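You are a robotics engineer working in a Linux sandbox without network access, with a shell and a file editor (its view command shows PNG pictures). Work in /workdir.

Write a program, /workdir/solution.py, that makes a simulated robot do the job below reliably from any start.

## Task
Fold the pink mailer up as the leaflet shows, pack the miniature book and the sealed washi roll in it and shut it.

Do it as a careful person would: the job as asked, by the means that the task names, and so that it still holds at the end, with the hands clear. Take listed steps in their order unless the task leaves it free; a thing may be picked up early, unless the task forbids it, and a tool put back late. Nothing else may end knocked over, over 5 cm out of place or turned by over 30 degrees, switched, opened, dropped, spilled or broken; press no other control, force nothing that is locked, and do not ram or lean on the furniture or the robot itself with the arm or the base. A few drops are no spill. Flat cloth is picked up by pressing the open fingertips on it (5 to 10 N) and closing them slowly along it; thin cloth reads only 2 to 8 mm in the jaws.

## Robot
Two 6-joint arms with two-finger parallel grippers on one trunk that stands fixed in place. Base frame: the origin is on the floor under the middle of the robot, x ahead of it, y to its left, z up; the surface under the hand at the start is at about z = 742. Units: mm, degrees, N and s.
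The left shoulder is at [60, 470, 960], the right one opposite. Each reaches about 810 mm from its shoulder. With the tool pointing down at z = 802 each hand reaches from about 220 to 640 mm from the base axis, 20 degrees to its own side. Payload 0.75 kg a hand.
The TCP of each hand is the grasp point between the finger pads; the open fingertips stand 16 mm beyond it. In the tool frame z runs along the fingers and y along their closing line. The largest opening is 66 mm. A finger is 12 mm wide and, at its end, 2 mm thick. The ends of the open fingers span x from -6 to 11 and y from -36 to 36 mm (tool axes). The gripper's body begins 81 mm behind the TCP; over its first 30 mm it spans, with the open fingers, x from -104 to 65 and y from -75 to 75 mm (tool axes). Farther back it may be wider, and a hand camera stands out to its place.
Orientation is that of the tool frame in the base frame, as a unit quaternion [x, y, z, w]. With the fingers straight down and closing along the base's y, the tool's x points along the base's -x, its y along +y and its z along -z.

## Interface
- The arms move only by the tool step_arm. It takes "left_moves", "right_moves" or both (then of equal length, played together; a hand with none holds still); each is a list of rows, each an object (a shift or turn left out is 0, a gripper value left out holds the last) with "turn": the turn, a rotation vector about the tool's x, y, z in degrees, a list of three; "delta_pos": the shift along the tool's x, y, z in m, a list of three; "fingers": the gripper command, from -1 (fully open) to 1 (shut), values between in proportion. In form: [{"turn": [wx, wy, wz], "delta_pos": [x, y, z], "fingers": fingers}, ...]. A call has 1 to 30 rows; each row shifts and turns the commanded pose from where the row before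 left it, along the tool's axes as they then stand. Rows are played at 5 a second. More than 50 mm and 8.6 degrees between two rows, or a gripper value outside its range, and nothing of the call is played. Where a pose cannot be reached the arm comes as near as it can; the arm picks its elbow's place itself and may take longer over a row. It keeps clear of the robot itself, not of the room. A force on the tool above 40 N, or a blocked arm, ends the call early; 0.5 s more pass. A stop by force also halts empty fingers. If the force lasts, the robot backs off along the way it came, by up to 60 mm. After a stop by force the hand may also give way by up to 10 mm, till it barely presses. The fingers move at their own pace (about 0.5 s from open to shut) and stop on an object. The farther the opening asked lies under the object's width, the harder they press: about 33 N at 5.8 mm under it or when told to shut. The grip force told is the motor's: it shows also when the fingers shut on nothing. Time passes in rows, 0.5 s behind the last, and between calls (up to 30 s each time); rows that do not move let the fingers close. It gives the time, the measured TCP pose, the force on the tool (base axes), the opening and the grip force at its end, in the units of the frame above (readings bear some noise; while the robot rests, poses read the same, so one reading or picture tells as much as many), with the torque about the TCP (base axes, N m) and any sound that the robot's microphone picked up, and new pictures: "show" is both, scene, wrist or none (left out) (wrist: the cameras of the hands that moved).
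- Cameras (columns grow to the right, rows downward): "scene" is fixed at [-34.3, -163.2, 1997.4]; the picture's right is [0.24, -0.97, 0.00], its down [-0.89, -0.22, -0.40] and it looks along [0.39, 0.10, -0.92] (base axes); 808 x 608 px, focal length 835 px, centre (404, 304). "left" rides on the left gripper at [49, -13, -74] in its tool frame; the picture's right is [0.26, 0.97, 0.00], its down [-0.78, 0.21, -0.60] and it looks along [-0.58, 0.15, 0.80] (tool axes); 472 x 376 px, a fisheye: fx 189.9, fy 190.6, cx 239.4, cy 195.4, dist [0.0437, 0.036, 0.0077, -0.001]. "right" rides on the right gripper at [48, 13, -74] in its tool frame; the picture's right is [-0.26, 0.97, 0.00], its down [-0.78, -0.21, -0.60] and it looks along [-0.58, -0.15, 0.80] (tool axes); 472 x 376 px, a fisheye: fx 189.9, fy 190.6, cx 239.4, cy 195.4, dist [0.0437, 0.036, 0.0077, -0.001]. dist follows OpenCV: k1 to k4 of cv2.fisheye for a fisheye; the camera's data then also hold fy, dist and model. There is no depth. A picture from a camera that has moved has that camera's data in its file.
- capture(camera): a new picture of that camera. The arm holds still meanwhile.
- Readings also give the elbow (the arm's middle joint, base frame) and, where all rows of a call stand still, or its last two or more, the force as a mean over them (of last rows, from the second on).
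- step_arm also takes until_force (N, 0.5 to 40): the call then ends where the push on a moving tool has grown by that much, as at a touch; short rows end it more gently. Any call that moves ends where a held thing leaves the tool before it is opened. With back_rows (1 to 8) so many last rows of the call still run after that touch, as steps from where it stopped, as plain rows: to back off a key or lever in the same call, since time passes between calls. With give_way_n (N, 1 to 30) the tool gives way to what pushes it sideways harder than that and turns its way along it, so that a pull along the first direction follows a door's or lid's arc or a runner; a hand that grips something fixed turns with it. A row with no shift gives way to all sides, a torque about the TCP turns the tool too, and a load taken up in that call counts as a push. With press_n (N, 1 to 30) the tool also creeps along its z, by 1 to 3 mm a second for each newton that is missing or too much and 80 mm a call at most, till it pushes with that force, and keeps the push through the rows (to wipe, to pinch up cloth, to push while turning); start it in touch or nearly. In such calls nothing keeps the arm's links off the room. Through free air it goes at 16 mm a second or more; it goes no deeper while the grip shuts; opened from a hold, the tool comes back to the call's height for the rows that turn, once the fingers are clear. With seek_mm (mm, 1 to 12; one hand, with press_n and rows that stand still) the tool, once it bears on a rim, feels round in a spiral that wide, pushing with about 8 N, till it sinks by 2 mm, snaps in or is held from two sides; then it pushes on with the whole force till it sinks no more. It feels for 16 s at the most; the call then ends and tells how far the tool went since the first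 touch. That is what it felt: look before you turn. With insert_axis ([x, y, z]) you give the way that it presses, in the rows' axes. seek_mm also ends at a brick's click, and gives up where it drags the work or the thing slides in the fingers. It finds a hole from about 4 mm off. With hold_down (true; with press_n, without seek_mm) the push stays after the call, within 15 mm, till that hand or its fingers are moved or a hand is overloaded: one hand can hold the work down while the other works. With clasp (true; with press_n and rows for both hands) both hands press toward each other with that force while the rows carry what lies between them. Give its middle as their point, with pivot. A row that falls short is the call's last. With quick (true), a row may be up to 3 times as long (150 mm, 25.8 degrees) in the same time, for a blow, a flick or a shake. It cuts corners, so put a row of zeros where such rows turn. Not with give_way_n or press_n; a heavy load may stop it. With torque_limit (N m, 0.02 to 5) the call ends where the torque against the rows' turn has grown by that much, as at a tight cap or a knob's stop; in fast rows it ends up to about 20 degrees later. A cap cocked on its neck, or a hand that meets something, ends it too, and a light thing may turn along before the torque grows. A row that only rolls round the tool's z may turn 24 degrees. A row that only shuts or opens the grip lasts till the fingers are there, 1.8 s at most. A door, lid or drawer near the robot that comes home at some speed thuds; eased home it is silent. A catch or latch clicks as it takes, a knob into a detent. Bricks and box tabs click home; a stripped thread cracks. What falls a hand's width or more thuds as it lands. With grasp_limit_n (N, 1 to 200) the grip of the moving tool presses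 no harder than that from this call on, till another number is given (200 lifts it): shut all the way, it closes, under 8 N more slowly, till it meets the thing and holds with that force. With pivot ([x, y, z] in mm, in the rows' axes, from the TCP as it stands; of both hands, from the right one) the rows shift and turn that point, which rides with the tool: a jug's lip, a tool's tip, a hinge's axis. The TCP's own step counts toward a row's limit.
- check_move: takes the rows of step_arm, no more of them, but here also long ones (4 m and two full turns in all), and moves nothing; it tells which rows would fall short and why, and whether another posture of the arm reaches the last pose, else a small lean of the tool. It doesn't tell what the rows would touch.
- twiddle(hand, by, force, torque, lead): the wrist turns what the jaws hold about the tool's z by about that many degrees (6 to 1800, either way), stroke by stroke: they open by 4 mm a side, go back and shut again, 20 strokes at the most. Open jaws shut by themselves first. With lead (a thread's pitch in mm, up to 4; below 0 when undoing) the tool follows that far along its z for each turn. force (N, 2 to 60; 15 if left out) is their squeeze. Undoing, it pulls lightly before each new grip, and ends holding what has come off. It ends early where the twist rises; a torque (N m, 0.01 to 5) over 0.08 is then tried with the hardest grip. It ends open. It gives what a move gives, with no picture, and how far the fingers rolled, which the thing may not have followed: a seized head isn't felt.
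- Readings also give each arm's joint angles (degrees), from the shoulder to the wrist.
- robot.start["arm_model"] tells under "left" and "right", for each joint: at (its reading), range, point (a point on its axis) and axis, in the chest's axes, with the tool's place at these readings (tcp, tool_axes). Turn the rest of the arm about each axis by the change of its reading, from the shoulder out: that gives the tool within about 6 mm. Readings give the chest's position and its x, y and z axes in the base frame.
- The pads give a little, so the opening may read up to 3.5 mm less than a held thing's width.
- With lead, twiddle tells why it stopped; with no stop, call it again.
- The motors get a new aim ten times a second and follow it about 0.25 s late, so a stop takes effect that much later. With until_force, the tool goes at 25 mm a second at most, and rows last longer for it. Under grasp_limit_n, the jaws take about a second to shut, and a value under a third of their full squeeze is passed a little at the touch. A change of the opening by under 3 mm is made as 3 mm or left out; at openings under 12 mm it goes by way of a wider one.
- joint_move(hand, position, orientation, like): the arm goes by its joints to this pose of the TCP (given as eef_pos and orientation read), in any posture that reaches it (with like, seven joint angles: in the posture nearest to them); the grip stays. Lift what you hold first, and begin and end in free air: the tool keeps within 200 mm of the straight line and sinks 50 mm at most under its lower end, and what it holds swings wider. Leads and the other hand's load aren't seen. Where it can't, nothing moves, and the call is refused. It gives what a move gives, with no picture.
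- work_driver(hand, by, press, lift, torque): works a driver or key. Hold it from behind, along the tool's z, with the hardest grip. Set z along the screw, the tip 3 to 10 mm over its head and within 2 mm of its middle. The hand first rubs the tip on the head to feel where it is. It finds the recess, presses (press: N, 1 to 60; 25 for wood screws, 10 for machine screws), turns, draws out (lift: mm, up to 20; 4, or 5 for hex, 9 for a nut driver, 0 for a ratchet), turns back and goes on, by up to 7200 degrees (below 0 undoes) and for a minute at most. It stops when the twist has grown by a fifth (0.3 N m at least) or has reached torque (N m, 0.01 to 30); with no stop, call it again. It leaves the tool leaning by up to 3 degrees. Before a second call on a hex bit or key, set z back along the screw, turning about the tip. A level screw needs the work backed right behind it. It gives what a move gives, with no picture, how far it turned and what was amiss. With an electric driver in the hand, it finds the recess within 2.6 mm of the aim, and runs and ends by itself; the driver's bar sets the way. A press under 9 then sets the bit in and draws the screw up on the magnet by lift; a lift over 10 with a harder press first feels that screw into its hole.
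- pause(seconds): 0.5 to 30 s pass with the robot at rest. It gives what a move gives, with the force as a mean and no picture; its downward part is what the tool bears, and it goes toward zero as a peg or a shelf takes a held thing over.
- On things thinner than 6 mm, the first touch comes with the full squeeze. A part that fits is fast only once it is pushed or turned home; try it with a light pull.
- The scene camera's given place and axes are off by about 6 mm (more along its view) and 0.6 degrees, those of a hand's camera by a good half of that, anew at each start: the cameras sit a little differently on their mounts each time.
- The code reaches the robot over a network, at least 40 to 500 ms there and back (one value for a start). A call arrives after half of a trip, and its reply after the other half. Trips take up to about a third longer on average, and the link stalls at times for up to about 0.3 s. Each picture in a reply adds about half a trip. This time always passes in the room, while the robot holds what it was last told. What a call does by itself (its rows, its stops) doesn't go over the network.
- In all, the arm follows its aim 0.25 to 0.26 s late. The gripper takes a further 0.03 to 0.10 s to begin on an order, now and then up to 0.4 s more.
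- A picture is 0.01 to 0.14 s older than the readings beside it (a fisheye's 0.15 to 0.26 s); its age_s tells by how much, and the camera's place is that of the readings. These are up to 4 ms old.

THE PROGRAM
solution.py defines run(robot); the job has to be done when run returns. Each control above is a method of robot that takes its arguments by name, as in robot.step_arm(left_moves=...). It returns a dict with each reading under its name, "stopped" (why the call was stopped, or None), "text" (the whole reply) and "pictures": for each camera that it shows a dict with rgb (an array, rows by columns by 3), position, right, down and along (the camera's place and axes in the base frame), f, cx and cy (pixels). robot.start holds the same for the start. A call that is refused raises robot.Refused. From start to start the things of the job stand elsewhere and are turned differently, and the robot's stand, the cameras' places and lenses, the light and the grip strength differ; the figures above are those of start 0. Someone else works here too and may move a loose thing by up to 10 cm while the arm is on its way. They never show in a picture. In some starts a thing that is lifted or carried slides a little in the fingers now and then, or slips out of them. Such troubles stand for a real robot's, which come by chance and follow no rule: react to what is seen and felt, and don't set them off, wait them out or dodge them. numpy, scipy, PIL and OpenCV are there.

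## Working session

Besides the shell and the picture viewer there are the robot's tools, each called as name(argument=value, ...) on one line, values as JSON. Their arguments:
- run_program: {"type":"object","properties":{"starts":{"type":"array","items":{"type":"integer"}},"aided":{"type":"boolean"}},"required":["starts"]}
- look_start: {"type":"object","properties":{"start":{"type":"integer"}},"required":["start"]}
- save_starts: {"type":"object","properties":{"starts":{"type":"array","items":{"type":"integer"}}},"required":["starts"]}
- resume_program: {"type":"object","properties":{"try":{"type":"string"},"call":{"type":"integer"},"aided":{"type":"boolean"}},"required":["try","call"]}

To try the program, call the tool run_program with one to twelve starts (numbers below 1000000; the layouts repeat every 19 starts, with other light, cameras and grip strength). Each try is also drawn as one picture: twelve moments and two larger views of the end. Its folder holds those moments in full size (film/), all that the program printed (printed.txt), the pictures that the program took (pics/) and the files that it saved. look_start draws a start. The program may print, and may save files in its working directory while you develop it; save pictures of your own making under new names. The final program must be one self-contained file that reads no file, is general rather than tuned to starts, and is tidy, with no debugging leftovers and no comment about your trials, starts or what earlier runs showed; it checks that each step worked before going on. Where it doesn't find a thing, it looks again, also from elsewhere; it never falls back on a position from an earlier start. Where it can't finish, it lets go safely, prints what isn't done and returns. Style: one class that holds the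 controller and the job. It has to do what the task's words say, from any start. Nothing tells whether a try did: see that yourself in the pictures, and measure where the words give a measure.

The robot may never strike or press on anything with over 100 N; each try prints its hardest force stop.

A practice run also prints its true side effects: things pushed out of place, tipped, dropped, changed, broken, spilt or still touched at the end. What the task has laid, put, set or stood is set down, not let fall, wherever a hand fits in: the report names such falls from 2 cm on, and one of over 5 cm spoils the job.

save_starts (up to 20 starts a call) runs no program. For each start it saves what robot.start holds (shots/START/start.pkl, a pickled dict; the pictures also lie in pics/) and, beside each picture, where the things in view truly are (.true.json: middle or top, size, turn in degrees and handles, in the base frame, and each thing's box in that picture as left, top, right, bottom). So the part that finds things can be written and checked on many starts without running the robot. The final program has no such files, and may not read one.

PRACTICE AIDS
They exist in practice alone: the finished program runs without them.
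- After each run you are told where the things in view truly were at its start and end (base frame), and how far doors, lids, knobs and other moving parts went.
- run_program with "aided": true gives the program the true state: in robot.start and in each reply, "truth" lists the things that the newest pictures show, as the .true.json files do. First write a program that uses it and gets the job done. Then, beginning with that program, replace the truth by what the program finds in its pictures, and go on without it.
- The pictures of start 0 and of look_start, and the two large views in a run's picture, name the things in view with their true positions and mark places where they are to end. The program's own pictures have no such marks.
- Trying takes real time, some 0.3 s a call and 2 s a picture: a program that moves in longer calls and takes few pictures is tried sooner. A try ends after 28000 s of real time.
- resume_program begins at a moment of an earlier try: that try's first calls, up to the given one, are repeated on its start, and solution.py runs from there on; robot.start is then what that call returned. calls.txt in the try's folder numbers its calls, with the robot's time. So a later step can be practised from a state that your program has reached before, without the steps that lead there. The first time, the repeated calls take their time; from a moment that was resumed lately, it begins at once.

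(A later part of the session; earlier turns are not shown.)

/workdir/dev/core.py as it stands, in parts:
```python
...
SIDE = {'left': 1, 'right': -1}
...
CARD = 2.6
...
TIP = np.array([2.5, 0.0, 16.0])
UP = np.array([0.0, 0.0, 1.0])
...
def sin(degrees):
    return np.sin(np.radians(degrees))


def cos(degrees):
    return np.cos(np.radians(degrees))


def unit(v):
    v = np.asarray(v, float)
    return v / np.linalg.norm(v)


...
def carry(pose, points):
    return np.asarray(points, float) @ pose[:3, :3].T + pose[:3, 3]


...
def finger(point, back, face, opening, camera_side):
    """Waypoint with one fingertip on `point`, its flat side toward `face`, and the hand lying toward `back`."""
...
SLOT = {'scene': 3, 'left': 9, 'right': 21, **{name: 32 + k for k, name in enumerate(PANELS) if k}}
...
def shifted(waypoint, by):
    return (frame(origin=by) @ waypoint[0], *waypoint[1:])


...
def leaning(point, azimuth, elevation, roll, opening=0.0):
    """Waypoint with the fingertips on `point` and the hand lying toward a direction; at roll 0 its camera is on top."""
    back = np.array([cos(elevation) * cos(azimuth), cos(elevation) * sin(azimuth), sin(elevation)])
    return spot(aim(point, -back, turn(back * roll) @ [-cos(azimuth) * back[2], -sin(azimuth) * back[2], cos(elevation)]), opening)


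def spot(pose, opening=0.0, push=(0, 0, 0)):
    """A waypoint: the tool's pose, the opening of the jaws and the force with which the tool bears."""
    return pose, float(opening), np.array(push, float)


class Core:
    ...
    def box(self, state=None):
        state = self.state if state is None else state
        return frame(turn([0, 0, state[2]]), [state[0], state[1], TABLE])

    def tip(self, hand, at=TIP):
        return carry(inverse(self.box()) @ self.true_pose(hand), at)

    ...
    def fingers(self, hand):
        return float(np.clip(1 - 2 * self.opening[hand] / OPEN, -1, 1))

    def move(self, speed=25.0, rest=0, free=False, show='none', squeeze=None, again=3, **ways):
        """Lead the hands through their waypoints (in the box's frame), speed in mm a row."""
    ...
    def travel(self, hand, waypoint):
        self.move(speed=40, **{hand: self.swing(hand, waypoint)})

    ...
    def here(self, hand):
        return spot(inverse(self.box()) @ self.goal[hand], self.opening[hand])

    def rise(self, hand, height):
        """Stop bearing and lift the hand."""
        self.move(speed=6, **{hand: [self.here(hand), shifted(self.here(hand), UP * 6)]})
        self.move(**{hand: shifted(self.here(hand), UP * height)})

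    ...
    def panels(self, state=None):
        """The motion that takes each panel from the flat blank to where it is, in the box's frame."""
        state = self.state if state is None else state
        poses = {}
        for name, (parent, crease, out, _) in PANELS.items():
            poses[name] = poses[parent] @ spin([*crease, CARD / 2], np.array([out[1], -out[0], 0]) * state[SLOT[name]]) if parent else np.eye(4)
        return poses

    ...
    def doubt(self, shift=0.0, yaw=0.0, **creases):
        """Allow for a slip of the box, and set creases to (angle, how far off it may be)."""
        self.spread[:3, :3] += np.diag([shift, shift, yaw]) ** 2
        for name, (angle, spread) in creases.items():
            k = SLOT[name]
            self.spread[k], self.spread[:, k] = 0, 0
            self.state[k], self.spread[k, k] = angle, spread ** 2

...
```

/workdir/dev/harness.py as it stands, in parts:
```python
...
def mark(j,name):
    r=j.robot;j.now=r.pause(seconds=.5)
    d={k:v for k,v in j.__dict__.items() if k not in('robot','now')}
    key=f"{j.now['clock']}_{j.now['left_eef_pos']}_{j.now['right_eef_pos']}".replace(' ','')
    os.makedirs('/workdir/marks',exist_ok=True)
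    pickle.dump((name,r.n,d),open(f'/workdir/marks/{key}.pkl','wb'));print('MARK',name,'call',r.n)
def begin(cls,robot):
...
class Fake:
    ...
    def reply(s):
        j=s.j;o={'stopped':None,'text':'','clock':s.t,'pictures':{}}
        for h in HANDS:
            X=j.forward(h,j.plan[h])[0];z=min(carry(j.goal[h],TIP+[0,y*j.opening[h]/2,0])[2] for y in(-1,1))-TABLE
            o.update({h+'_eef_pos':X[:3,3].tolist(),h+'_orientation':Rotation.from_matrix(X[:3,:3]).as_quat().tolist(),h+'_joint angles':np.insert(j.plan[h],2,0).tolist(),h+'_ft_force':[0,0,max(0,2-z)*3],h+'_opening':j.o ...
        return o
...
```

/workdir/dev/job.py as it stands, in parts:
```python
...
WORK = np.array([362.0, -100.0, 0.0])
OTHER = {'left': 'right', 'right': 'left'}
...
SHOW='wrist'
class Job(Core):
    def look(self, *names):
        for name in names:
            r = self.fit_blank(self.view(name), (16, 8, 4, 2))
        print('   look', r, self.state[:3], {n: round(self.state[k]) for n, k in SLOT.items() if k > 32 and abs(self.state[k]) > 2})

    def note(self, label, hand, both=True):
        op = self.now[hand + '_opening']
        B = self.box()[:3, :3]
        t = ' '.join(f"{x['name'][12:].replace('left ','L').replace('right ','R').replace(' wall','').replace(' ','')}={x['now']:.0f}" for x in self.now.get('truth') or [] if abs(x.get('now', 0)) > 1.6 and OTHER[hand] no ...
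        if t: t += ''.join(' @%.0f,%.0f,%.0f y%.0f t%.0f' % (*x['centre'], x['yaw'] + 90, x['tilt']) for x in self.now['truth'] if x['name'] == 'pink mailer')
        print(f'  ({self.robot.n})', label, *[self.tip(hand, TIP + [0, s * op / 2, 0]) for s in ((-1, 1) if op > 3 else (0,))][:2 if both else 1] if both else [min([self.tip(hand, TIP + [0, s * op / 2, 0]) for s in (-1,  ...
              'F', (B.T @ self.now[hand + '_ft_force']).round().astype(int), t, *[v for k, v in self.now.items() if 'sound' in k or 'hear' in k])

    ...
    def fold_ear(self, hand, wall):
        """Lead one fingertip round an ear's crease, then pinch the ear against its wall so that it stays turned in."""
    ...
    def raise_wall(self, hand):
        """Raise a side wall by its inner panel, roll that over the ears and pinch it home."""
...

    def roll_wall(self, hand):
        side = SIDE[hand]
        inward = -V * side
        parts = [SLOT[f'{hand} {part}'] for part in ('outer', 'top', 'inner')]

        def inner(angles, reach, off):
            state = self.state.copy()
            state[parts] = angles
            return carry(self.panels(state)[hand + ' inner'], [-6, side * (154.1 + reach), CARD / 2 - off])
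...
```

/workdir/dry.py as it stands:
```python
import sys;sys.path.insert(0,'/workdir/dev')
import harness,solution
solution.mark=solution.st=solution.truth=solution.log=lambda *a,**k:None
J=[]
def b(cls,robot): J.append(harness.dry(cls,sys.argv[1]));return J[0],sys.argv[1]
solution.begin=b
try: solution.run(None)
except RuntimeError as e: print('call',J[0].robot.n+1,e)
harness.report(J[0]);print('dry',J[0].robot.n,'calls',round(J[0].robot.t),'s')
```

View /workdir/tmp/avg.png

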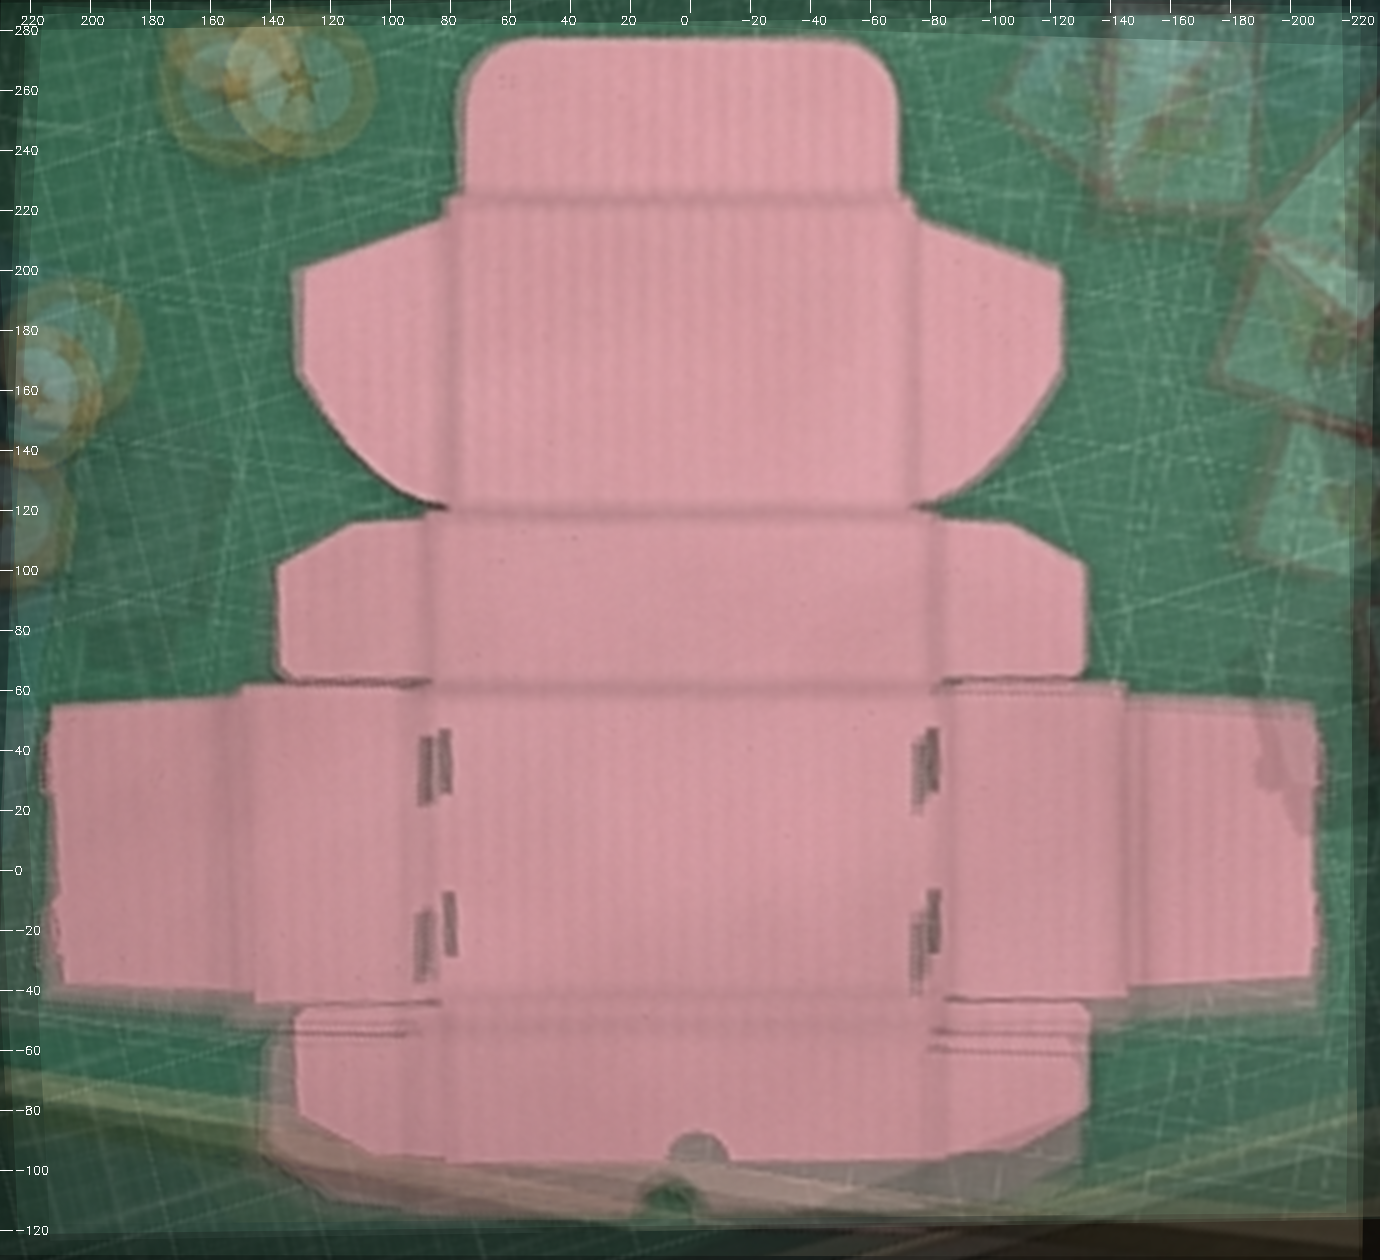

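```bash
cd /workdir && cat > solution.py <<'E'
import sys; sys.path.insert(0,'/workdir/dev')
from job import *
from harness import *
def run(robot):
    j,at=begin(Job,robot)
    h='right';side=-1;inward=V;far='left'
    if at=='pinch':
        p=j.here(h)
        print(carry(p[0],TIP), j.tip(h))
        for sq,d,f in((14,0,0),(14,2,8),(14,4,14),(14,6,18),(22,8,24),(22,10,28)):
            j.move(speed=2,rest=3,squeeze=sq,show='wrist',right=spot(shifted(p,-UP*d)[0],0,-UP*f));j.note(f'sq{sq} f{f} g{j.now["right_grip_force"]}',h)
        j.move(speed=2,rest=3,show='wrist',right=spot(j.here(h)[0],36));j.note('open',h)
E
python3 dry.py pinch | grep -v '^  ('
```

```text
[  0. -85.  28.] [ -0. -85.  28.]
call hands lowL lowR xmin reachL reachR j5L j5R j6L j6R
CARD 
dry 273 calls 11 s
```

resume_program(try="runs/049_start10", call=266, aided=true)

```text
start 10: the program ran to its end; ended at 551 s after 7 calls; force stops 0; side effects: mailer is still touched; picture: runs/050_start10/film.png
truly, at the start (base frame, mm): pink mailer middle [316.0, 61.0, 743.0], turned -92.0 degrees; miniature book middle [476.0, -193.0, 751.0], turned 166.0 degrees; pink mailer inside top [320.0, 61.0, 745.0], turned -92.0 degrees; sealed washi roll middle [553.0, 236.0, 750.0], turned -68.0 degrees; pink mailer left inner wall middle [322.0, 244.0, 743.0], turned to 0.0 degrees (shut 90.0, open 0.0); pink mailer left wall top middle [321.0, 212.0, 743.0], turned to 0.0 degrees (shut 90.0, open 0.0); pink mailer left back ear middle [402.0, 167.0, 743.0], turned to 0.0 degrees (shut 90.0, open 0.0); pink mailer left outer wall middle [320.0, 179.0, 743.0], turned to -0.0 degrees (shut 90.0, open 0.0); folded blue t-shirt middle [369.0, 420.0, 773.0], turned -89.0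 degrees; pink mailer left lid wing middle [485.0, 154.0, 743.0], turned to 0.0 degrees (shut 90.0, open 0.0); pink mailer left front ear middle [238.0, 172.0, 743.0], turned to -0.0 degrees (shut 90.0, open 0.0); folded blue t-shirt middle [379.0, 424.0, 752.0], turned -91.0 degrees; pink mailer right wall top middle [311.0, -90.0, 743.0], turned to 0.0 degrees (shut 90.0, open 0.0); pink mailer right inner wall middle [310.0, -122.0, 743.0], turned to 0.0 degrees (shut 90.0, open 0.0); pink mailer right outer wall middle [312.0, -57.0, 743.0], turned to -0.0 degrees (shut 90.0, open 0.0); pink mailer right back ear middle [395.0, -50.0, 743.0], turned to 0.0 degrees (shut 90.0, open 0.0)
truly, at the end (base frame, mm): pink mailer middle [365.0, -69.0, 743.0], turned -86.0 degrees; miniature book middle [274.0, -433.0, 749.0], turned -180.0 degrees; pink mailer inside top [369.0, -69.0, 745.0], turned -86.0 degrees; sealed washi roll middle [553.0, 236.0, 750.0], turned -68.0 degrees; pink mailer right inner wall middle [371.0, -150.0, 775.0], turned to 98.5 degrees (shut 90.0, open 0.0); pink mailer right outer wall middle [371.0, -158.0, 773.0], turned to 89.6 degrees (shut 90.0, open 0.0); pink mailer right wall top middle [371.0, -154.0, 803.0], turned to 80.7 degrees (shut 90.0, open 0.0); pink mailer right front ear middle [340.0, -156.0, 773.0], turned to 89.5 degrees (shut 90.0, open 0.0); pink mailer right back ear middle [402.0, -152.0, 773.0], turned to 89.5 degrees (shut 90.0, open 0.0); pink mailer left outer wall middle [357.0, 48.0, 744.0], turned to 0.8 degrees (shut 90.0, open 0.0); pink mailer left front ear middle [297.0, 34.0, 771.0], turned to -13.6 degrees (shut 90.0, open 0.0); pink mailer front wall middle [310.0, -73.0, 773.0], turned to 87.8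 degrees (shut 90.0, open 0.0); pink mailer left wall top middle [355.0, 81.0, 744.0], turned to -0.2 degrees (shut 90.0, open 0.0); pink mailer left back ear middle [420.0, 42.0, 771.0], turned to -18.9 degrees (shut 90.0, open 0.0); pink mailer right lid wing middle [429.0, -164.0, 855.0], turned to 1.3 degrees (shut 90.0, open 0.0); pink mailer back wall middle [420.0, -66.0, 773.0], turned to 87.8 degrees (shut 90.0, open 0.0)
truly, parts that move: pink mailer left inner wall turns from 90 (shut) to 0 (open) degrees: 0 at the start, 0 to 11.9 on the way, 11.9 at the end; pink mailer left wall top turns from 90 (shut) to 0 (open) degrees: 0 at the start, -0.2 to 0 on the way, -0.2 at the end; pink mailer left back ear turns from 90 (shut) to 0 (open) degrees: 0 at the start, -18.9 to 0 on the way, -18.9 at the end; pink mailer left outer wall turns from 90 (shut) to 0 (open) degrees: -0 at the start, -0 to 1 on the way, 0.8 at the end; pink mailer left lid wing turns from 90 (shut) to 0 (open) degrees: 0 at the start, 0 to 0.3 on the way, 0.3 at the end; pink mailer left front ear turns from 90 (shut) to 0 (open) degrees: -0 at the start, -13.7 to -0 on the way, -13.6 at the end; pink mailer right wall top turns from 90 (shut) to 0 (open) degrees: 0 at the start, 0 to 88.5 on the way, 80.7 at the end; pink mailer right inner wall turns from 90 (shut) to 0 (open) degrees: 0 at the start, 0 to 112.3 on the way, 98.5 at the end
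RESUME pinch 0.4
[  0. -85.  28.] [  3.8 -83.7  33.4]
  (267) sq14 f0 g13.5 [  3.7 -79.5  33.4] [  3.7 -88.1  33.4] op 8.6 F [-1 -2  4] Rwalltop=69 Rinner=111 Router=90 Rfrontear=90 Rbackear=90 front=85 back=86 @365,-69,743 y4 t0
  (268) sq14 f8 g13.8 [  3.8 -79.4  33. ] [  3.8 -88.   33. ] op 8.6 F [ 1 -2 13] Rwalltop=72 Rinner=108 Router=90 Rfrontear=90 Rbackear=90 front=85 back=86 @365,-69,743 y4 t0
  <269> heard: click, click
  (269) sq14 f14 g13.6 [  3.3 -79.6  29.8] [  3.4 -88.4  29.7] op 8.8 F [ 1  0 17] Rinner=100 Router=90 Rwalltop=81 Rfrontear=90 Rbackear=90 front=87 back=88 @365,-69,743 y4 t0 click, click
  (270) sq14 f18 g13.7 [  2.8 -79.7  24.5] [  2.8 -88.5  24.4] op 8.8 F [ 3  1 16] Rinner=100 Router=90 Rwalltop=81 Rfrontear=90 Rbackear=90 front=88 back=88 @365,-69,743 y4 t0
  (271) sq22 f24 g26.1 [  2.8 -79.7  24. ] [  2.8 -88.1  24. ] op 8.4 F [ 0 -3 24] Rinner=100 Router=90 Rwalltop=81 Rfrontear=90 Rbackear=90 front=88 back=88 @365,-69,743 y4 t0
  (272) sq22 f28 g25.6 [  2.9 -79.4  23.3] [  3.  -87.8  23.2] op 8.4 F [ 1  0 31] Rinner=100 Router=90 Rwalltop=81 Rfrontear=90 Rbackear=90 front=88 back=88 @365,-69,743 y4 t0
  (273) open [  3.6 -60.9  24.9] [  3.7 -97.2  24.5] op 36.3 F [ 0  0 -4] Rinner=98 Router=90 Rwalltop=81 Rfrontear=90 Rbackear=90 front=88 back=88 @365,-69,743 y4 t0
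```

```bash
cd /workdir
python3 - <<'E'
s=open('dev/job.py').read()
i=s.index('    def roll_wall(self, hand):')
s=s[:i]+'''    def hold_front(self, hand, place=None):
        """Take the front wall from above, drag the box to a place (x, y, yaw) and bear down on it."""
        side = SIDE[hand]
        grip = leaning([-55, side * 36, 38], 90 * side, 55, 0, 34)
        self.travel(hand, shifted(grip, UP * 75 + V * side * 40))
        self.move(speed=12, rest=1, free=True, **{hand: [shifted(grip, UP * 35 + V * side * 10), grip]})
        self.move(speed=3, rest=3, squeeze=30, **{hand: spot(grip[0], 0)})
        self.note('held', hand)
        if place is not None:
            self.state[:3] = place
        self.move(speed=8, **{hand: spot(grip[0], 0, -UP * 3)})
        self.move(speed=3, rest=1, show=SHOW, **{hand: spot(grip[0], 0, -UP * 16)})
        self.note('bearing', hand)
        self.doubt(5, 3)

    def let_go(self, hand):
        self.move(speed=3, rest=2, **{hand: [spot(self.here(hand)[0], 0), spot(self.here(hand)[0], 34)]})
        self.move(speed=15, **{hand: shifted(self.here(hand), UP * 35)})
        self.move(**{hand: shifted(self.here(hand), UP * 40 + V * SIDE[hand] * 80)})

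    def on_inner(self, hand, angles, u, reach, off):
        state = self.state.copy()
        state[[SLOT[f'{hand} {part}'] for part in ('outer', 'top', 'inner')]] = angles
        return carry(self.panels(state)[hand + ' inner'], [u, SIDE[hand] * (154.1 + reach), CARD / 2 - off])

    def crease_top(self, hand):
        """Push a side wall upright and press its top strip down over the ears with the flank of the shut fingers."""
        side, holder = SIDE[hand], OTHER[hand]
        inward = -V * side

        def prod(angles, push=0, press=0, off=3):
            angles = (*angles[:2], min(angles[2], 180 - angles[0] - angles[1]))
            return spot(*leaning(self.on_inner(hand, angles, 10, 5, off), 90 * side, 27, -90 * side)[:2], inward * push - UP * press)

        start, hold = prod((44, 0, 40), off=14), self.here(holder)
        self.move(**{hand: shifted(self.here(hand), UP * 10 - inward * 60)})
        self.travel(hand, shifted(start, UP * 60 - inward * 60))
        self.move(speed=8, rest=1, free=True, **{hand: [shifted(start, UP * 15), start]})
        for angles, push, press in (((60, 3, 40), 1, 0), ((76, 6, 42), 2, 1), ((90, 10, 45), 4, 3), ((90, 35, 50), 8, 12), ((90, 75, 45), 8, 20), ((90, 92, 40), 7, 23)):
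            self.move(speed=5, rest=1, show=SHOW, **{hand: prod(angles, push, press), holder: spot(*hold[:2], -UP * 16 - inward * max(0, push - press / 4 - 3))})
            self.note(f'{angles}', hand)
        self.move(speed=5, **{hand: [prod((90, 85, 40), 3, 6), prod((88, 50, 40), 0, 0, 6), prod((66, 50, 40), 0, 0, 14)]})
        self.move(speed=10, show=SHOW, **{hand: shifted(self.here(hand), UP * 25 - inward * 70)})
        self.note('rest', hand)

    def seat_wall(self, hand):
        """Stand a side wall up, bring its inner panel down between the jaws and push its tabs home."""
        side = SIDE[hand]
        inward = -V * side

        def jaws(away, z, opening, twist, lean, tilt=0, push=(0, 0, 0)):
            back = unit(UP - U * np.tan(np.radians(lean)) - inward * np.tan(np.radians(tilt)))
            along = unit(U - back * back[0])
            square = unit(inward - back * (back @ inward) - along * (along @ inward))
            face = square * cos(twist) + along * sin(twist)
            return spot(*finger([-face[0] * opening / 2, side * away, z], back, face, opening, along * cos(twist) - square * sin(twist))[:2], push)

        def corner(angle, twist, off=0, force=0):
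            return jaws(89.3 + 59.2 * cos(angle) + 5.5 * sin(twist) + off, 59.2 * sin(angle) - 6.7, 62, twist, 27, np.interp(angle, [45, 90], [8, 0]),
                        force * (inward * sin(angle) + UP * cos(angle)))

        self.travel(hand, shifted(corner(42, 88, 12), UP * 40 - inward * 70))
        self.move(speed=8, rest=1, free=True, **{hand: corner(42, 88, 12)})
        for angle, twist, force in ((55, 85, 1), (72, 78, 2), (90, 68, 3)):
            self.move(speed=5, rest=1, show=SHOW, **{hand: corner(angle, twist, 0, force)})
            self.note(f'{angle}', hand)
        for step in ((92.5, 52, 50, 40, 24), (89.5, 50, 44, 0, 15), (89.5, 36, 36, 0, 10), (89.5, 30, 24, 0, 8)):
            self.move(speed=5, rest=1, show=SHOW, **{hand: jaws(*step, 0, inward * 2)})
            self.note(f'{step}', hand)
        self.move(speed=2, rest=4, squeeze=200, show=SHOW, **{hand: jaws(84.5, 30, 0, 0, 8)})
        self.note('pinched', hand)
        for z, force in ((30, 0), (28, 8), (25, 14), (22, 18)):
            self.move(speed=2, rest=2, squeeze=14, show=SHOW, **{hand: jaws(84.5, z, 0, 0, 8, 0, -UP * force)})
            self.note(f'drag {force}', hand)
        self.move(speed=3, rest=2, **{hand: [jaws(84.5, 22, 0, 0, 8), jaws(99.5, 22, 30, 0, 8)]})
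        self.move(speed=15, show=SHOW, **{hand: jaws(99.5, 80, 30, 0, 8)})
        self.note('off', hand)
        self.doubt(2, 1, **{f'{hand} {part}': (angle, 3) for part, angle in (('outer', 90), ('top', 82), ('inner', 98), ('front ear', 90), ('back ear', 90))})
'''
open('dev/job.py','w').write(s)
E
sed -n 4,60p runs/038_start10/solution.py; grep -n "'risen'" -A12 runs/045_start10/solution.py | head -40; sed -n 4,30p runs/041_start10/solution.py
```

```text
def run(robot):
    j,at=begin(Job,robot)
    if at=='lifted':
        j.hold_down('left',leaning([0,144,CARD+1.5],90,50,180,OPEN),22);j.note('hold','left')
        j.crease_back_wall()
        j.crease_front_wall()
        mark(j,'walls');at='walls'
    if at=='walls':
        j.fold_ear('right','back')
        j.fold_ear('right','front')
        mark(j,'ears');at='ears'
    if at=='ears':
        j.rise('left',90);j.look('left','right')
        j.hold_down('left',leaning([-13,60,CARD+1.5],92,60,90),18);j.note('hold','left')
        mark(j,'held');at='held'
    if at=='held':
        j.roll_wall('right');truth(j)
        mark(j,'rolled')
14:    if at=='risen':
15-        print('left',j.now['left_ft_force'],j.push['left'])
16-        j.move(right=shifted(j.here(h),-V*50))
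17-        j.travel(h,shifted(prod((44,0,40),off=40),UP*30))
18-        for k in range(3):
19-            j.move(speed=8,rest=1,free=True,right=prod((44,0,40),off=26-6*k));print(gap(j.true_pose(h),j.goal[h]))
20-        mark(j,'low');at='low'
21-    if at=='low':
22-        hold=j.here(far)
23-        for a,H,D in(((60,3,40),1,0),((76,6,42),2,1),((90,10,45),4,3),((90,20,50),7,8),((90,35,50),9,13),((90,55,50),9,18),((90,75,45),7,22),((90,92,40),5,25)):
24-            j.move(speed=5,rest=1,show='wrist',right=prod(a,H,D),left=spot(*hold[:2],-UP*18-inward*max(0,H-D/4-3)));j.note(f'{a} {prod(a)[0][:3,:3]@TIP+prod(a)[0][:3,3]}',h)
25-        mark(j,'peak');at='peak'
26-        j.move(speed=5,right=[prod((90,60,30),3,3),prod((75,45,35),1,1),prod((55,45,35),0,0,8)],left=bearing(hold,18))
def run(robot):
    j,at=begin(Job,robot)
    if at=='held':
        j.raise_wall('right');mark(j,'risen');at='risen'
    if at=='risen':
        j.roll_wall('right');truth(j)
        mark(j,'pinch');at='pinch'
    if at=='pinch':
        h='right'
        w=j.here(h)
        for d,f in ((3,8),(6,16)):
            j.move(speed=2,rest=2,show='wrist',right=bearing(shifted(w,-UP*d),f));j.note('down',h)
        j.move(speed=2,rest=2,show='wrist',right=spot(shifted(w,-UP*5)[0],16));j.note('open',h)
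        j.move(speed=2,rest=2,show='wrist',right=spot(shifted(w,-UP*5)[0],36));j.note('open',h)
```

```bash
cd /workdir && sed -i 's/self.on_inner(hand, angles, 10, 5, off)/self.on_inner(hand, angles, 2, 5, off)/' dev/job.py && cat > solution.py <<'E'
import sys; sys.path.insert(0,'/workdir/dev')
from job import *
from harness import *
def run(robot):
    j,at=begin(Job,robot)
    if at=='ears':
        j.rise('left',90);j.look('left','right')
        j.hold_front('right',WORK);j.look('left')
        mark(j,'front');at='front'
    if at=='front':
        j.fold_ear('left','back')
        j.fold_ear('left','front')
        j.look('left')
        mark(j,'ears4');at='ears4'
    if at=='ears4':
        j.raise_wall('left')
        j.crease_top('left')
        mark(j,'ltop');at='ltop'
    if at=='ltop':
        j.seat_wall('left')
        mark(j,'lwall');at='lwall'
E
python3 dry.py ears | grep -v '^  ('
```

```text
   look None [358.8 -74.    2.2] {'front': 88, 'back': 88, 'left inner': 13, 'right front ear': 88, 'right back ear': 88, 'right inner': 19}
   look None [ 362. -100.    0.] {'front': 88, 'back': 88, 'left inner': 13, 'right front ear': 88, 'right back ear': 88, 'right inner': 19}
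   look None [ 362. -100.    0.] {'front': 88, 'back': 88, 'left front ear': 88, 'left back ear': 88, 'left inner': 13, 'right front ear': 88, 'right back ear': 88, 'right inner': 19}
call hands lowL lowR xmin reachL reachR j5L j5R j6L j6R
270 [ 10 104  57 232  78 287  51  27 145 115]
271 [ 10 104  57 230  67 287  58  27 113 115]
CARD 220l:left wing=5 221l:left wing=5 222l:left wing=6
dry 281 calls 143 s
```

resume_program(try="runs/038_start10", call=202, aided=true)

```text
start 10: the program ran to its end; ended at 585 s after 87 calls; force stops 0; side effects: mailer front is still touched; mailer left inner is still touched; picture: runs/051_start10/film.png
truly, at the start (base frame, mm): pink mailer middle [316.0, 61.0, 743.0], turned -92.0 degrees; miniature book middle [476.0, -193.0, 751.0], turned 166.0 degrees; pink mailer inside top [320.0, 61.0, 745.0], turned -92.0 degrees; sealed washi roll middle [553.0, 236.0, 750.0], turned -68.0 degrees; pink mailer left inner wall middle [322.0, 244.0, 743.0], turned to 0.0 degrees (shut 90.0, open 0.0); pink mailer left wall top middle [321.0, 212.0, 743.0], turned to 0.0 degrees (shut 90.0, open 0.0); pink mailer left back ear middle [402.0, 167.0, 743.0], turned to 0.0 degrees (shut 90.0, open 0.0); pink mailer left outer wall middle [320.0, 179.0, 743.0], turned to -0.0 degrees (shut 90.0, open 0.0); folded blue t-shirt middle [369.0, 420.0, 773.0], turned -89.0 degrees; pink mailer left lid wing middle [485.0, 154.0, 743.0], turned to 0.0 degrees (shut 90.0, open 0.0); pink mailer left front ear middle [238.0, 172.0, 743.0], turned to -0.0 degrees (shut 90.0, open 0.0); folded blue t-shirt middle [379.0, 424.0, 752.0], turned -91.0 degrees; pink mailer right wall top middle [311.0, -90.0, 743.0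], turned to 0.0 degrees (shut 90.0, open 0.0); pink mailer right inner wall middle [310.0, -122.0, 743.0], turned to 0.0 degrees (shut 90.0, open 0.0); pink mailer right outer wall middle [312.0, -57.0, 743.0], turned to -0.0 degrees (shut 90.0, open 0.0); pink mailer right back ear middle [395.0, -50.0, 743.0], turned to 0.0 degrees (shut 90.0, open 0.0)
truly, at the end (base frame, mm): pink mailer middle [363.0, -97.0, 744.0], turned -89.0 degrees; miniature book middle [274.0, -433.0, 749.0], turned -180.0 degrees; pink mailer inside top [367.0, -97.0, 745.0], turned -89.0 degrees; sealed washi roll middle [553.0, 236.0, 750.0], turned -68.0 degrees; pink mailer left inner wall middle [361.0, -7.0, 811.0], turned to 39.0 degrees (shut 90.0, open 0.0); pink mailer right front ear middle [335.0, -182.0, 771.0], turned to 92.7 degrees (shut 90.0, open 0.0); pink mailer front wall middle [309.0, -98.0, 773.0], turned to 90.4 degrees (shut 90.0, open 0.0); pink mailer left wall top middle [361.0, 21.0, 796.0], turned to 60.7 degrees (shut 90.0, open 0.0); pink mailer left front ear middle [331.0, -13.0, 771.0], turned to 89.1 degrees (shut 90.0, open 0.0); pink mailer left outer wall middle [361.0, 7.0, 769.0], turned to 57.4 degrees (shut 90.0, open 0.0); pink mailer left lid wing middle [423.0, 3.0, 855.0], turned to 0.3 degrees (shut 90.0, open 0.0); pink mailer left back ear middle [394.0, -11.0, 773.0], turned to 88.4 degrees (shut 90.0, open 0.0); pink mailer right back ear middle [397.0, -180.0, 773.0], turned to 92.5 degrees (shut 90.0, open 0.0); pink mailer right outer wall middle [365.0, -215.0, 744.0], turned to 0.1 degrees (shut 90.0, open 0.0); pink mailer lid middle [425.0, -96.0, 855.0], turned to -0.4 degrees (shut 90.0, open 0.0); pink mailer back wall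 middle [419.0, -96.0, 773.0], turned to 85.9 degrees (shut 90.0, open 0.0)
truly, parts that move: pink mailer left inner wall turns from 90 (shut) to 0 (open) degrees: 0 at the start, 0 to 65.2 on the way, 39 at the end; pink mailer left wall top turns from 90 (shut) to 0 (open) degrees: 0 at the start, -0.6 to 96.5 on the way, 60.7 at the end; pink mailer left back ear turns from 90 (shut) to 0 (open) degrees: 0 at the start, -34.8 to 172 on the way, 88.4 at the end; pink mailer left outer wall turns from 90 (shut) to 0 (open) degrees: -0 at the start, -0.2 to 90.9 on the way, 57.4 at the end; pink mailer left lid wing turns from 90 (shut) to 0 (open) degrees: 0 at the start, 0 to 0.3 on the way, 0.3 at the end; pink mailer left front ear turns from 90 (shut) to 0 (open) degrees: -0 at the start, -30.6 to 172 on the way, 89.1 at the end; pink mailer right wall top turns from 90 (shut) to 0 (open) degrees: 0 at the start, -3.9 to 1.3 on the way, 1.1 at the end; pink mailer right inner wall turns from 90 (shut) to 0 (open) degrees: 0 at the start, 0 to 46.8 on the way, 18.3 at the end
 61.1] op 0.0 F [-6 15 30] Lwalltop=93 Louter=91 Linner=16 front=90 Lfrontear=104 Lbackear=95 back=85 @362,-97,743 y2 t0
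  (271) rest [  3.6 180.6 100.7] op 0.0 F [ 3 -3 -4] front=90 Linner=16 Lwalltop=50 back=85 Louter=51 Lfrontear=93 Lbackear=94 @362,-97,744 y1 t0
MARK ltop call 272
  (275) 55 [-28.2 128.8  43.7] [ 26.4 126.5  71.9] op 61.5 F [-3  7  2] Lwalltop=50 Linner=16 front=90 Louter=55 Lfrontear=93 Lbackear=94 back=85 @362,-97,744 y2 t0
  (276) 72 [-28.3 112.5  52.7] [ 25.3 101.3  80.6] op 61.5 F [-1  6  1] Lwalltop=50 Linner=16 front=90 Louter=72 Lfrontear=93 Lbackear=94 back=85 @362,-97,744 y2 t0
  (277) 90 [-27.3  92.4  56. ] [23.3 69.1 82. ] op 61.5 F [-2  9  4] Lwalltop=50 Linner=16 front=90 Louter=90 Lfrontear=93 Lbackear=94 back=85 @362,-97,744 y2 t0
  (278) (92.5, 52, 50, 40, 24) [-17.9  90.6  54.5] [10.7 53.2 67.6] op 48.9 F [-2  7  3] Lwalltop=66 Linner=19 front=90 Louter=90 Lfrontear=93 Lbackear=94 back=85 @363,-97,743 y1 t0
  (279) (89.5, 50, 44, 0, 15) [-3.3 86.9 51.7] [-3.5 43.6 52.1] op 43.3 F [-3  9  2] Lwalltop=84 Linner=23 Louter=90 Lfrontear=93 front=90 Lbackear=94 back=85 @363,-97,743 y1 t0
  (280) (89.5, 36, 36, 0, 10) [-2.  86.6 41.3] [-2.2 50.5 41.7] op 36.1 F [-3  8  4] Lwalltop=94 Linner=31 Louter=91 Lfrontear=95 front=90 Lbackear=94 back=85 @363,-97,743 y1 t0
  (281) (89.5, 30, 24, 0, 8) [-0.7 86.6 35.3] [-0.6 64.1 35.6] op 22.5 F [ 1 -1  2] Lwalltop=96 Linner=56 Louter=90 Lfrontear=93 Lbackear=93 front=90 back=86 @363,-97,743 y1 t0
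  (282) pinched [-0.5 86.7 35.1] [-0.5 69.9 35.5] op 16.8 F [  4 -10  -2] Lwalltop=96 Linner=64 Louter=89 Lfrontear=89 Lbackear=90 front=90 back=86 @363,-98,744 y1 t0
  (283) drag 0 [-1.  87.3 35.1] [-1.  70.3 35.5] op 17.0 F [  6 -14  -1] Lwalltop=96 Linner=65 Louter=89 Lfrontear=89 Lbackear=90 front=90 back=86 @363,-97,744 y1 t0
  (284) drag 8 [-0.8 87.2 35.3] [-0.8 70.2 35.7] op 17.0 F [-2  2 16] Lwalltop=96 Linner=65 Louter=89 Lfrontear=89 Lbackear=90 front=90 back=86 @363,-97,743 y1 t0
  (285) drag 14 [-0.7 87.5 33.9] [-0.6 70.3 34.4] op 17.2 F [-1  3 21] Lwalltop=96 Linner=65 Louter=89 Lfrontear=89 Lbackear=90 front=90 back=86 @363,-97,743 y1 t0
  (286) drag 18 [-0.6 87.4 33.8] [-0.6 70.2 34.3] op 17.2 F [-1  1 26] Lwalltop=96 Linner=65 Louter=89 Lfrontear=89 Lbackear=90 front=90 back=86 @363,-97,743 y1 t0
  (288) off [  1.3 100.6  76.7] [ 1.2 70.2 76.5] op 30.4 F [ 0 -1 -3] Linner=39 Lwalltop=61 front=90 Lfrontear=89 Louter=59 Lbackear=88 back=86 @363,-97,744 y1 t0
MARK lwall call 289
```

```bash
cd /workdir && head -62 runs/051_start10/printed.txt | cut -c1-170
```

```text
RESUME ears 0.2
   look (89, 0.34) [359.4 -74.9   1.4] {'front': 86, 'back': 85, 'left inner': 13, 'right front ear': 87, 'right back ear': 88, 'right inner': 19}
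  (210) held [-55.1 -35.1  37.9] op 1.9 F [-3 -3  2] 
  (212) bearing [-56.9 -34.1  37.5] op 1.9 F [ 1  4 16] Rfrontear=93 front=89 Rbackear=93 back=86 @363,-94,744 y2 t0
   look (42, 0.94) [364.3 -99.    2. ] {'front': 86, 'back': 85, 'left inner': 13, 'right front ear': 87, 'right back ear': 88, 'right inner': 19}
MARK front call 214
  (217) 0 f0.5 b3.1 [ 66.8 128.8  16.2] F [ 5 -2 -5] Lbackear=5 front=89 Linner=12 back=86 Lfrontear=-14 @363,-94,744 y2 t0
  (218) 20 f1.4 b0.1 [ 63.7 125.3  16.9] F [ 5 -2 -4] Lbackear=26 front=89 Linner=12 Lfrontear=-14 back=86 @363,-95,744 y2 t0
  (219) 38 f1.5 b-1.6 [ 62.1 119.1  17.5] F [ 4 -2 -5] Lbackear=43 front=89 Linner=12 Lfrontear=-14 back=87 @363,-95,744 y2 t0
  (220) 55 f1.1 b1.2 [ 64.6 112.7  24.7] F [1 1 2] Lbackear=57 front=89 Linner=12 Lfrontear=-14 back=85 @363,-95,744 y2 t0
  (221) 72 f1.4 b-1.0 [ 62.1 100.4  34.7] F [1 1 1] Lbackear=75 front=89 Linner=12 Lfrontear=-14 back=86 @363,-95,744 y2 t0
  (222) 90 f1.1 b1.1 [64.2 89.3 37.5] F [-4  5  3] Lbackear=89 front=89 Linner=12 Lfrontear=-14 back=86 @363,-95,744 y2 t0
  (223) 106 f1.7 b0.5 [62.  77.1 38.5] F [-3  3  2] Lbackear=105 front=89 back=81 Lfrontear=-14 Linner=12 @363,-95,744 y2 t0
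  (224) half [25.8 71.3 39.2] [57.4 72.2 37.2] op 31.7 F [-4  5  4] Lbackear=118 front=89 back=87 Lfrontear=-14 Linner=12 @363,-95,743 y2 t0
  (225) pinched [50.1 73.5 38.2] [53.9 73.6 38. ] op 3.8 F [-4  6  1] Lbackear=172 front=90 back=86 Linner=12 Lfrontear=-14 @361,-94,744 y3 t0
  (226) open [25.2 74.3 36. ] [56.6 75.3 33.9] op 31.5 F [ 5 -4 -5] Lbackear=115 front=90 back=84 Lfrontear=-14 Linner=12 @362,-94,744 y2 t0
  (228) off [ 26.  171.4  85.5] [ 57.3 172.3  83.6] op 31.3 F [ 4 -3 -4] front=90 Linner=12 Lbackear=94 back=85 @362,-95,744 y3 t0
  (231) 0 f0.5 b2.1 [-65.6 127.1  20. ] F [-3  4  2] Lfrontear=10 front=90 Linner=12 Lbackear=94 back=85 @362,-95,744 y2 t0
  (232) 20 f1.1 b1.4 [-64.4 123.6  22.6] F [-4  3  2] Lfrontear=26 front=90 Linner=12 Lbackear=94 back=85 @362,-95,744 y2 t0
  (233) 38 f1.7 b0.2 [-63.2 115.3  26.8] F [-4  5  2] Lfrontear=44 front=90 Linner=12 Lbackear=94 back=85 @362,-95,744 y2 t0
  (234) 55 f1.8 b1.4 [-63.4 107.4  33.2] F [-3  3  3] Lfrontear=58 front=90 Linner=12 Lbackear=94 back=85 @362,-95,744 y2 t0
  (235) 72 f3.0 b0.5 [-63.8  96.2  44.5] F [-3  4  3] Lfrontear=74 front=90 Lbackear=94 Linner=12 back=85 @362,-95,744 y2 t0
  (236) 90 f3.0 b-0.4 [-65.8  83.   49.1] F [-2  5  4] Lfrontear=92 front=90 Lbackear=94 Linner=12 back=85 @362,-95,744 y2 t0
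  (237) 106 f2.6 b-1.8 [-67.7  71.9  49. ] F [-2  5  4] Lfrontear=110 front=90 Lbackear=94 Linner=12 back=85 @362,-95,744 y2 t0
  (238) half [-58.2  66.6  44.5] [-35.5  68.1  41. ] op 23.1 F [-4  5  3] Lfrontear=133 front=90 Lbackear=94 Linner=12 back=85 @362,-96,744 y2 t0
  (239) pinched [-56.9  66.1  41.9] [-51.4  66.4  41.2] op 5.5 F [ 4 -9 -6] Lfrontear=172 front=91 Lbackear=94 back=85 Linner=12 @362,-96,744 y2 t0
  (240) open [-57.7  71.1  43.2] [-27.1  73.4  38.2] op 31.1 F [-3  4  2] Lfrontear=116 front=91 Lbackear=94 Linner=12 back=85 @362,-96,744 y2 t0
  (242) off [-59.2 164.   90.4] [-25.9 166.5  85.2] op 33.8 F [ 3 -3 -4] front=90 Linner=12 Lfrontear=93 back=85 Lbackear=94 @362,-96,744 y2 t0
   look (63, 0.51) [359.  -99.9   1.3] {'front': 86, 'back': 85, 'left front ear': 88, 'left back ear': 88, 'left inner': 13, 'right front ear': 87, 'right back ear': 88,
MARK ears4 call 244
  (249) low 11.0 [-10.  207.3   2.4] [ -8.9 168.7  14.6] op 40.5 F [-4  8  2] Linner=10 front=90 Lfrontear=93 Lbackear=94 back=85 @362,-96,744 y2 t0
  (250) [10.  0. 13.] [ -9.7 201.6  22.8] [ -8.4 163.4  34.9] op 40.1 F [-1  3 -3] Linner=19 front=90 Lwalltop=4 Louter=4 Lfrontear=93 Lbackear=94 back=85 @362,-96,744 y2
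  (251) [22.  1. 13.] [ -9.6 190.   47.7] [ -8.4 151.8  59.8] op 40.1 F [-2  2 -4] Linner=25 front=90 Lwalltop=8 Louter=12 Lfrontear=93 Lbackear=94 back=85 @362,-96,744 y
  (252) [35.  5. 14.] [ -9.  172.1  73.3] [ -8.  134.1  85.5] op 39.9 F [ 1  0 -5] Linner=28 front=90 Lwalltop=10 Louter=25 Lfrontear=93 Lbackear=94 back=85 @362,-96,744 
  (253) [48. 11. 16.] [ -7.7 141.9  98.4] [ -7.4 104.  110.8] op 39.9 F [-3  5  1] Linner=26 front=90 Lwalltop=9 Louter=45 Lfrontear=93 Lbackear=94 back=85 @362,-96,744 y
  (254) [60 13 45] [ -7.4 103.4  97.9] [ -7.8  70.  106.2] op 34.4 F [-2  7  1] Linner=26 front=90 Lwalltop=9 Louter=68 Lfrontear=93 Lbackear=94 back=85 @362,-96,744 y2 t
  (255) [76 13 55] [-7.5 70.6 91.8] [-7.8 39.5 96.8] op 31.5 F [-4  9  0] Linner=23 front=90 Lwalltop=8 Louter=90 Lfrontear=93 Lbackear=94 back=85 @362,-96,744 y2 t0
  (256) [89 13 65] [-4.6 49.7 78.3] [-4.8 20.8 81.1] op 29.0 F [-4 11  1] Linner=33 front=90 Lwalltop=36 Louter=90 Lfrontear=93 Lbackear=94 back=85 @362,-96,743 y2 t0
  (257) [90 12 80] [-4.6 46.5 69.8] [-4.7 18.1 72.6] op 28.6 F [-5  8  3] Linner=34 front=90 Lwalltop=49 Lfrontear=93 Louter=90 Lbackear=94 back=85 @362,-96,743 y2 t0
  (259) rest [ -7.2 153.7 120.7] [ -6.7 120.9 131.1] op 34.4 F [ 1  0 -3] front=90 Linner=16 Lwalltop=24 back=85 Louter=49 Lfrontear=93 Lbackear=94 @362,-97,744 y2 t0
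  (264) (60, 3, 40) [  0.4 124.2  63.4] op 0.0 F [-1  0 -4] Linner=16 Lwalltop=24 front=90 Louter=54 Lfrontear=93 Lbackear=94 back=85 @362,-97,744 y2 t0
  (265) (76, 6, 42) [ -0.1 105.   70.5] op 0.0 F [-3  4  3] Lwalltop=24 Linner=16 front=90 Louter=70 Lfrontear=93 Lbackear=94 back=85 @362,-97,744 y2 t0
  (266) (90, 10, 45) [-2.7 84.9 70.8] op 0.0 F [-2  5  2] Lwalltop=24 Linner=16 front=90 Louter=88 Lfrontear=93 Lbackear=94 back=85 @362,-97,744 y2 t0
  (267) (90, 35, 50) [-4.3 80.3 65.4] op 0.0 F [-1  7 11] Lwalltop=51 Linner=16 Louter=91 front=90 Lfrontear=96 Lbackear=94 back=85 @362,-97,743 y2 t0
  (268) (90, 75, 45) [-4.1 77.5 61.2] op 0.0 F [-4 13 22] Lwalltop=92 Louter=91 Linner=16 front=90 Lfrontear=102 Lbackear=95 back=85 @362,-97,743 y2 t0
  (269) (90, 92, 40) [-3.9 77.3 61.1] op 0.0 F [-6 15 30] Lwalltop=93 Louter=91 Linner=16 front=90 Lfrontear=104 Lbackear=95 back=85 @362,-97,743 y2 t0
  (271) rest [  3.6 180.6 100.7] op 0.0 F [ 3 -3 -4] front=90 Linner=16 Lwalltop=50 back=85 Louter=51 Lfrontear=93 Lbackear=94 @362,-97,744 y1 t0
MARK ltop call 272
  (275) 55 [-28.2 128.8  43.7] [ 26.4 126.5  71.9] op 61.5 F [-3  7  2] Lwalltop=50 Linner=16 front=90 Louter=55 Lfrontear=93 Lbackear=94 back=85 @362,-97,744 y2 t0
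  (276) 72 [-28.3 112.5  52.7] [ 25.3 101.3  80.6] op 61.5 F [-1  6  1] Lwalltop=50 Linner=16 front=90 Louter=72 Lfrontear=93 Lbackear=94 back=85 @362,-97,744 y2 t0
  (277) 90 [-27.3  92.4  56. ] [23.3 69.1 82. ] op 61.5 F [-2  9  4] Lwalltop=50 Linner=16 front=90 Louter=90 Lfrontear=93 Lbackear=94 back=85 @362,-97,744 y2 t0
  (278) (92.5, 52, 50, 40, 24) [-17.9  90.6  54.5] [10.7 53.2 67.6] op 48.9 F [-2  7  3] Lwalltop=66 Linner=19 front=90 Louter=90 Lfrontear=93 Lbackear=94 back=85 @363,-9
  (279) (89.5, 50, 44, 0, 15) [-3.3 86.9 51.7] [-3.5 43.6 52.1] op 43.3 F [-3  9  2] Lwalltop=84 Linner=23 Louter=90 Lfrontear=93 front=90 Lbackear=94 back=85 @363,-97,74
  (280) (89.5, 36, 36, 0, 10) [-2.  86.6 41.3] [-2.2 50.5 41.7] op 36.1 F [-3  8  4] Lwalltop=94 Linner=31 Louter=91 Lfrontear=95 front=90 Lbackear=94 back=85 @363,-97,74
  (281) (89.5, 30, 24, 0, 8) [-0.7 86.6 35.3] [-0.6 64.1 35.6] op 22.5 F [ 1 -1  2] Lwalltop=96 Linner=56 Louter=90 Lfrontear=93 Lbackear=93 front=90 back=86 @363,-97,743
  (282) pinched [-0.5 86.7 35.1] [-0.5 69.9 35.5] op 16.8 F [  4 -10  -2] Lwalltop=96 Linner=64 Louter=89 Lfrontear=89 Lbackear=90 front=90 back=86 @363,-98,744 y1 t0
  (283) drag 0 [-1.  87.3 35.1] [-1.  70.3 35.5] op 17.0 F [  6 -14  -1] Lwalltop=96 Linner=65 Louter=89 Lfrontear=89 Lbackear=90 front=90 back=86 @363,-97,744 y1 t0
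  (284) drag 8 [-0.8 87.2 35.3] [-0.8 70.2 35.7] op 17.0 F [-2  2 16] Lwalltop=96 Linner=65 Louter=89 Lfrontear=89 Lbackear=90 front=90 back=86 @363,-97,743 y1 t0
  (285) drag 14 [-0.7 87.5 33.9] [-0.6 70.3 34.4] op 17.2 F [-1  3 21] Lwalltop=96 Linner=65 Louter=89 Lfrontear=89 Lbackear=90 front=90 back=86 @363,-97,743 y1 t0
  (286) drag 18 [-0.6 87.4 33.8] [-0.6 70.2 34.3] op 17.2 F [-1  1 26] Lwalltop=96 Linner=65 Louter=89 Lfrontear=89 Lbackear=90 front=90 back=86 @363,-97,743 y1 t0
  (288) off [  1.3 100.6  76.7] [ 1.2 70.2 76.5] op 30.4 F [ 0 -1 -3] Linner=39 Lwalltop=61 front=90 Lfrontear=89 Louter=59 Lbackear=88 back=86 @363,-97,744 y1 t0
MARK lwall call 289
```

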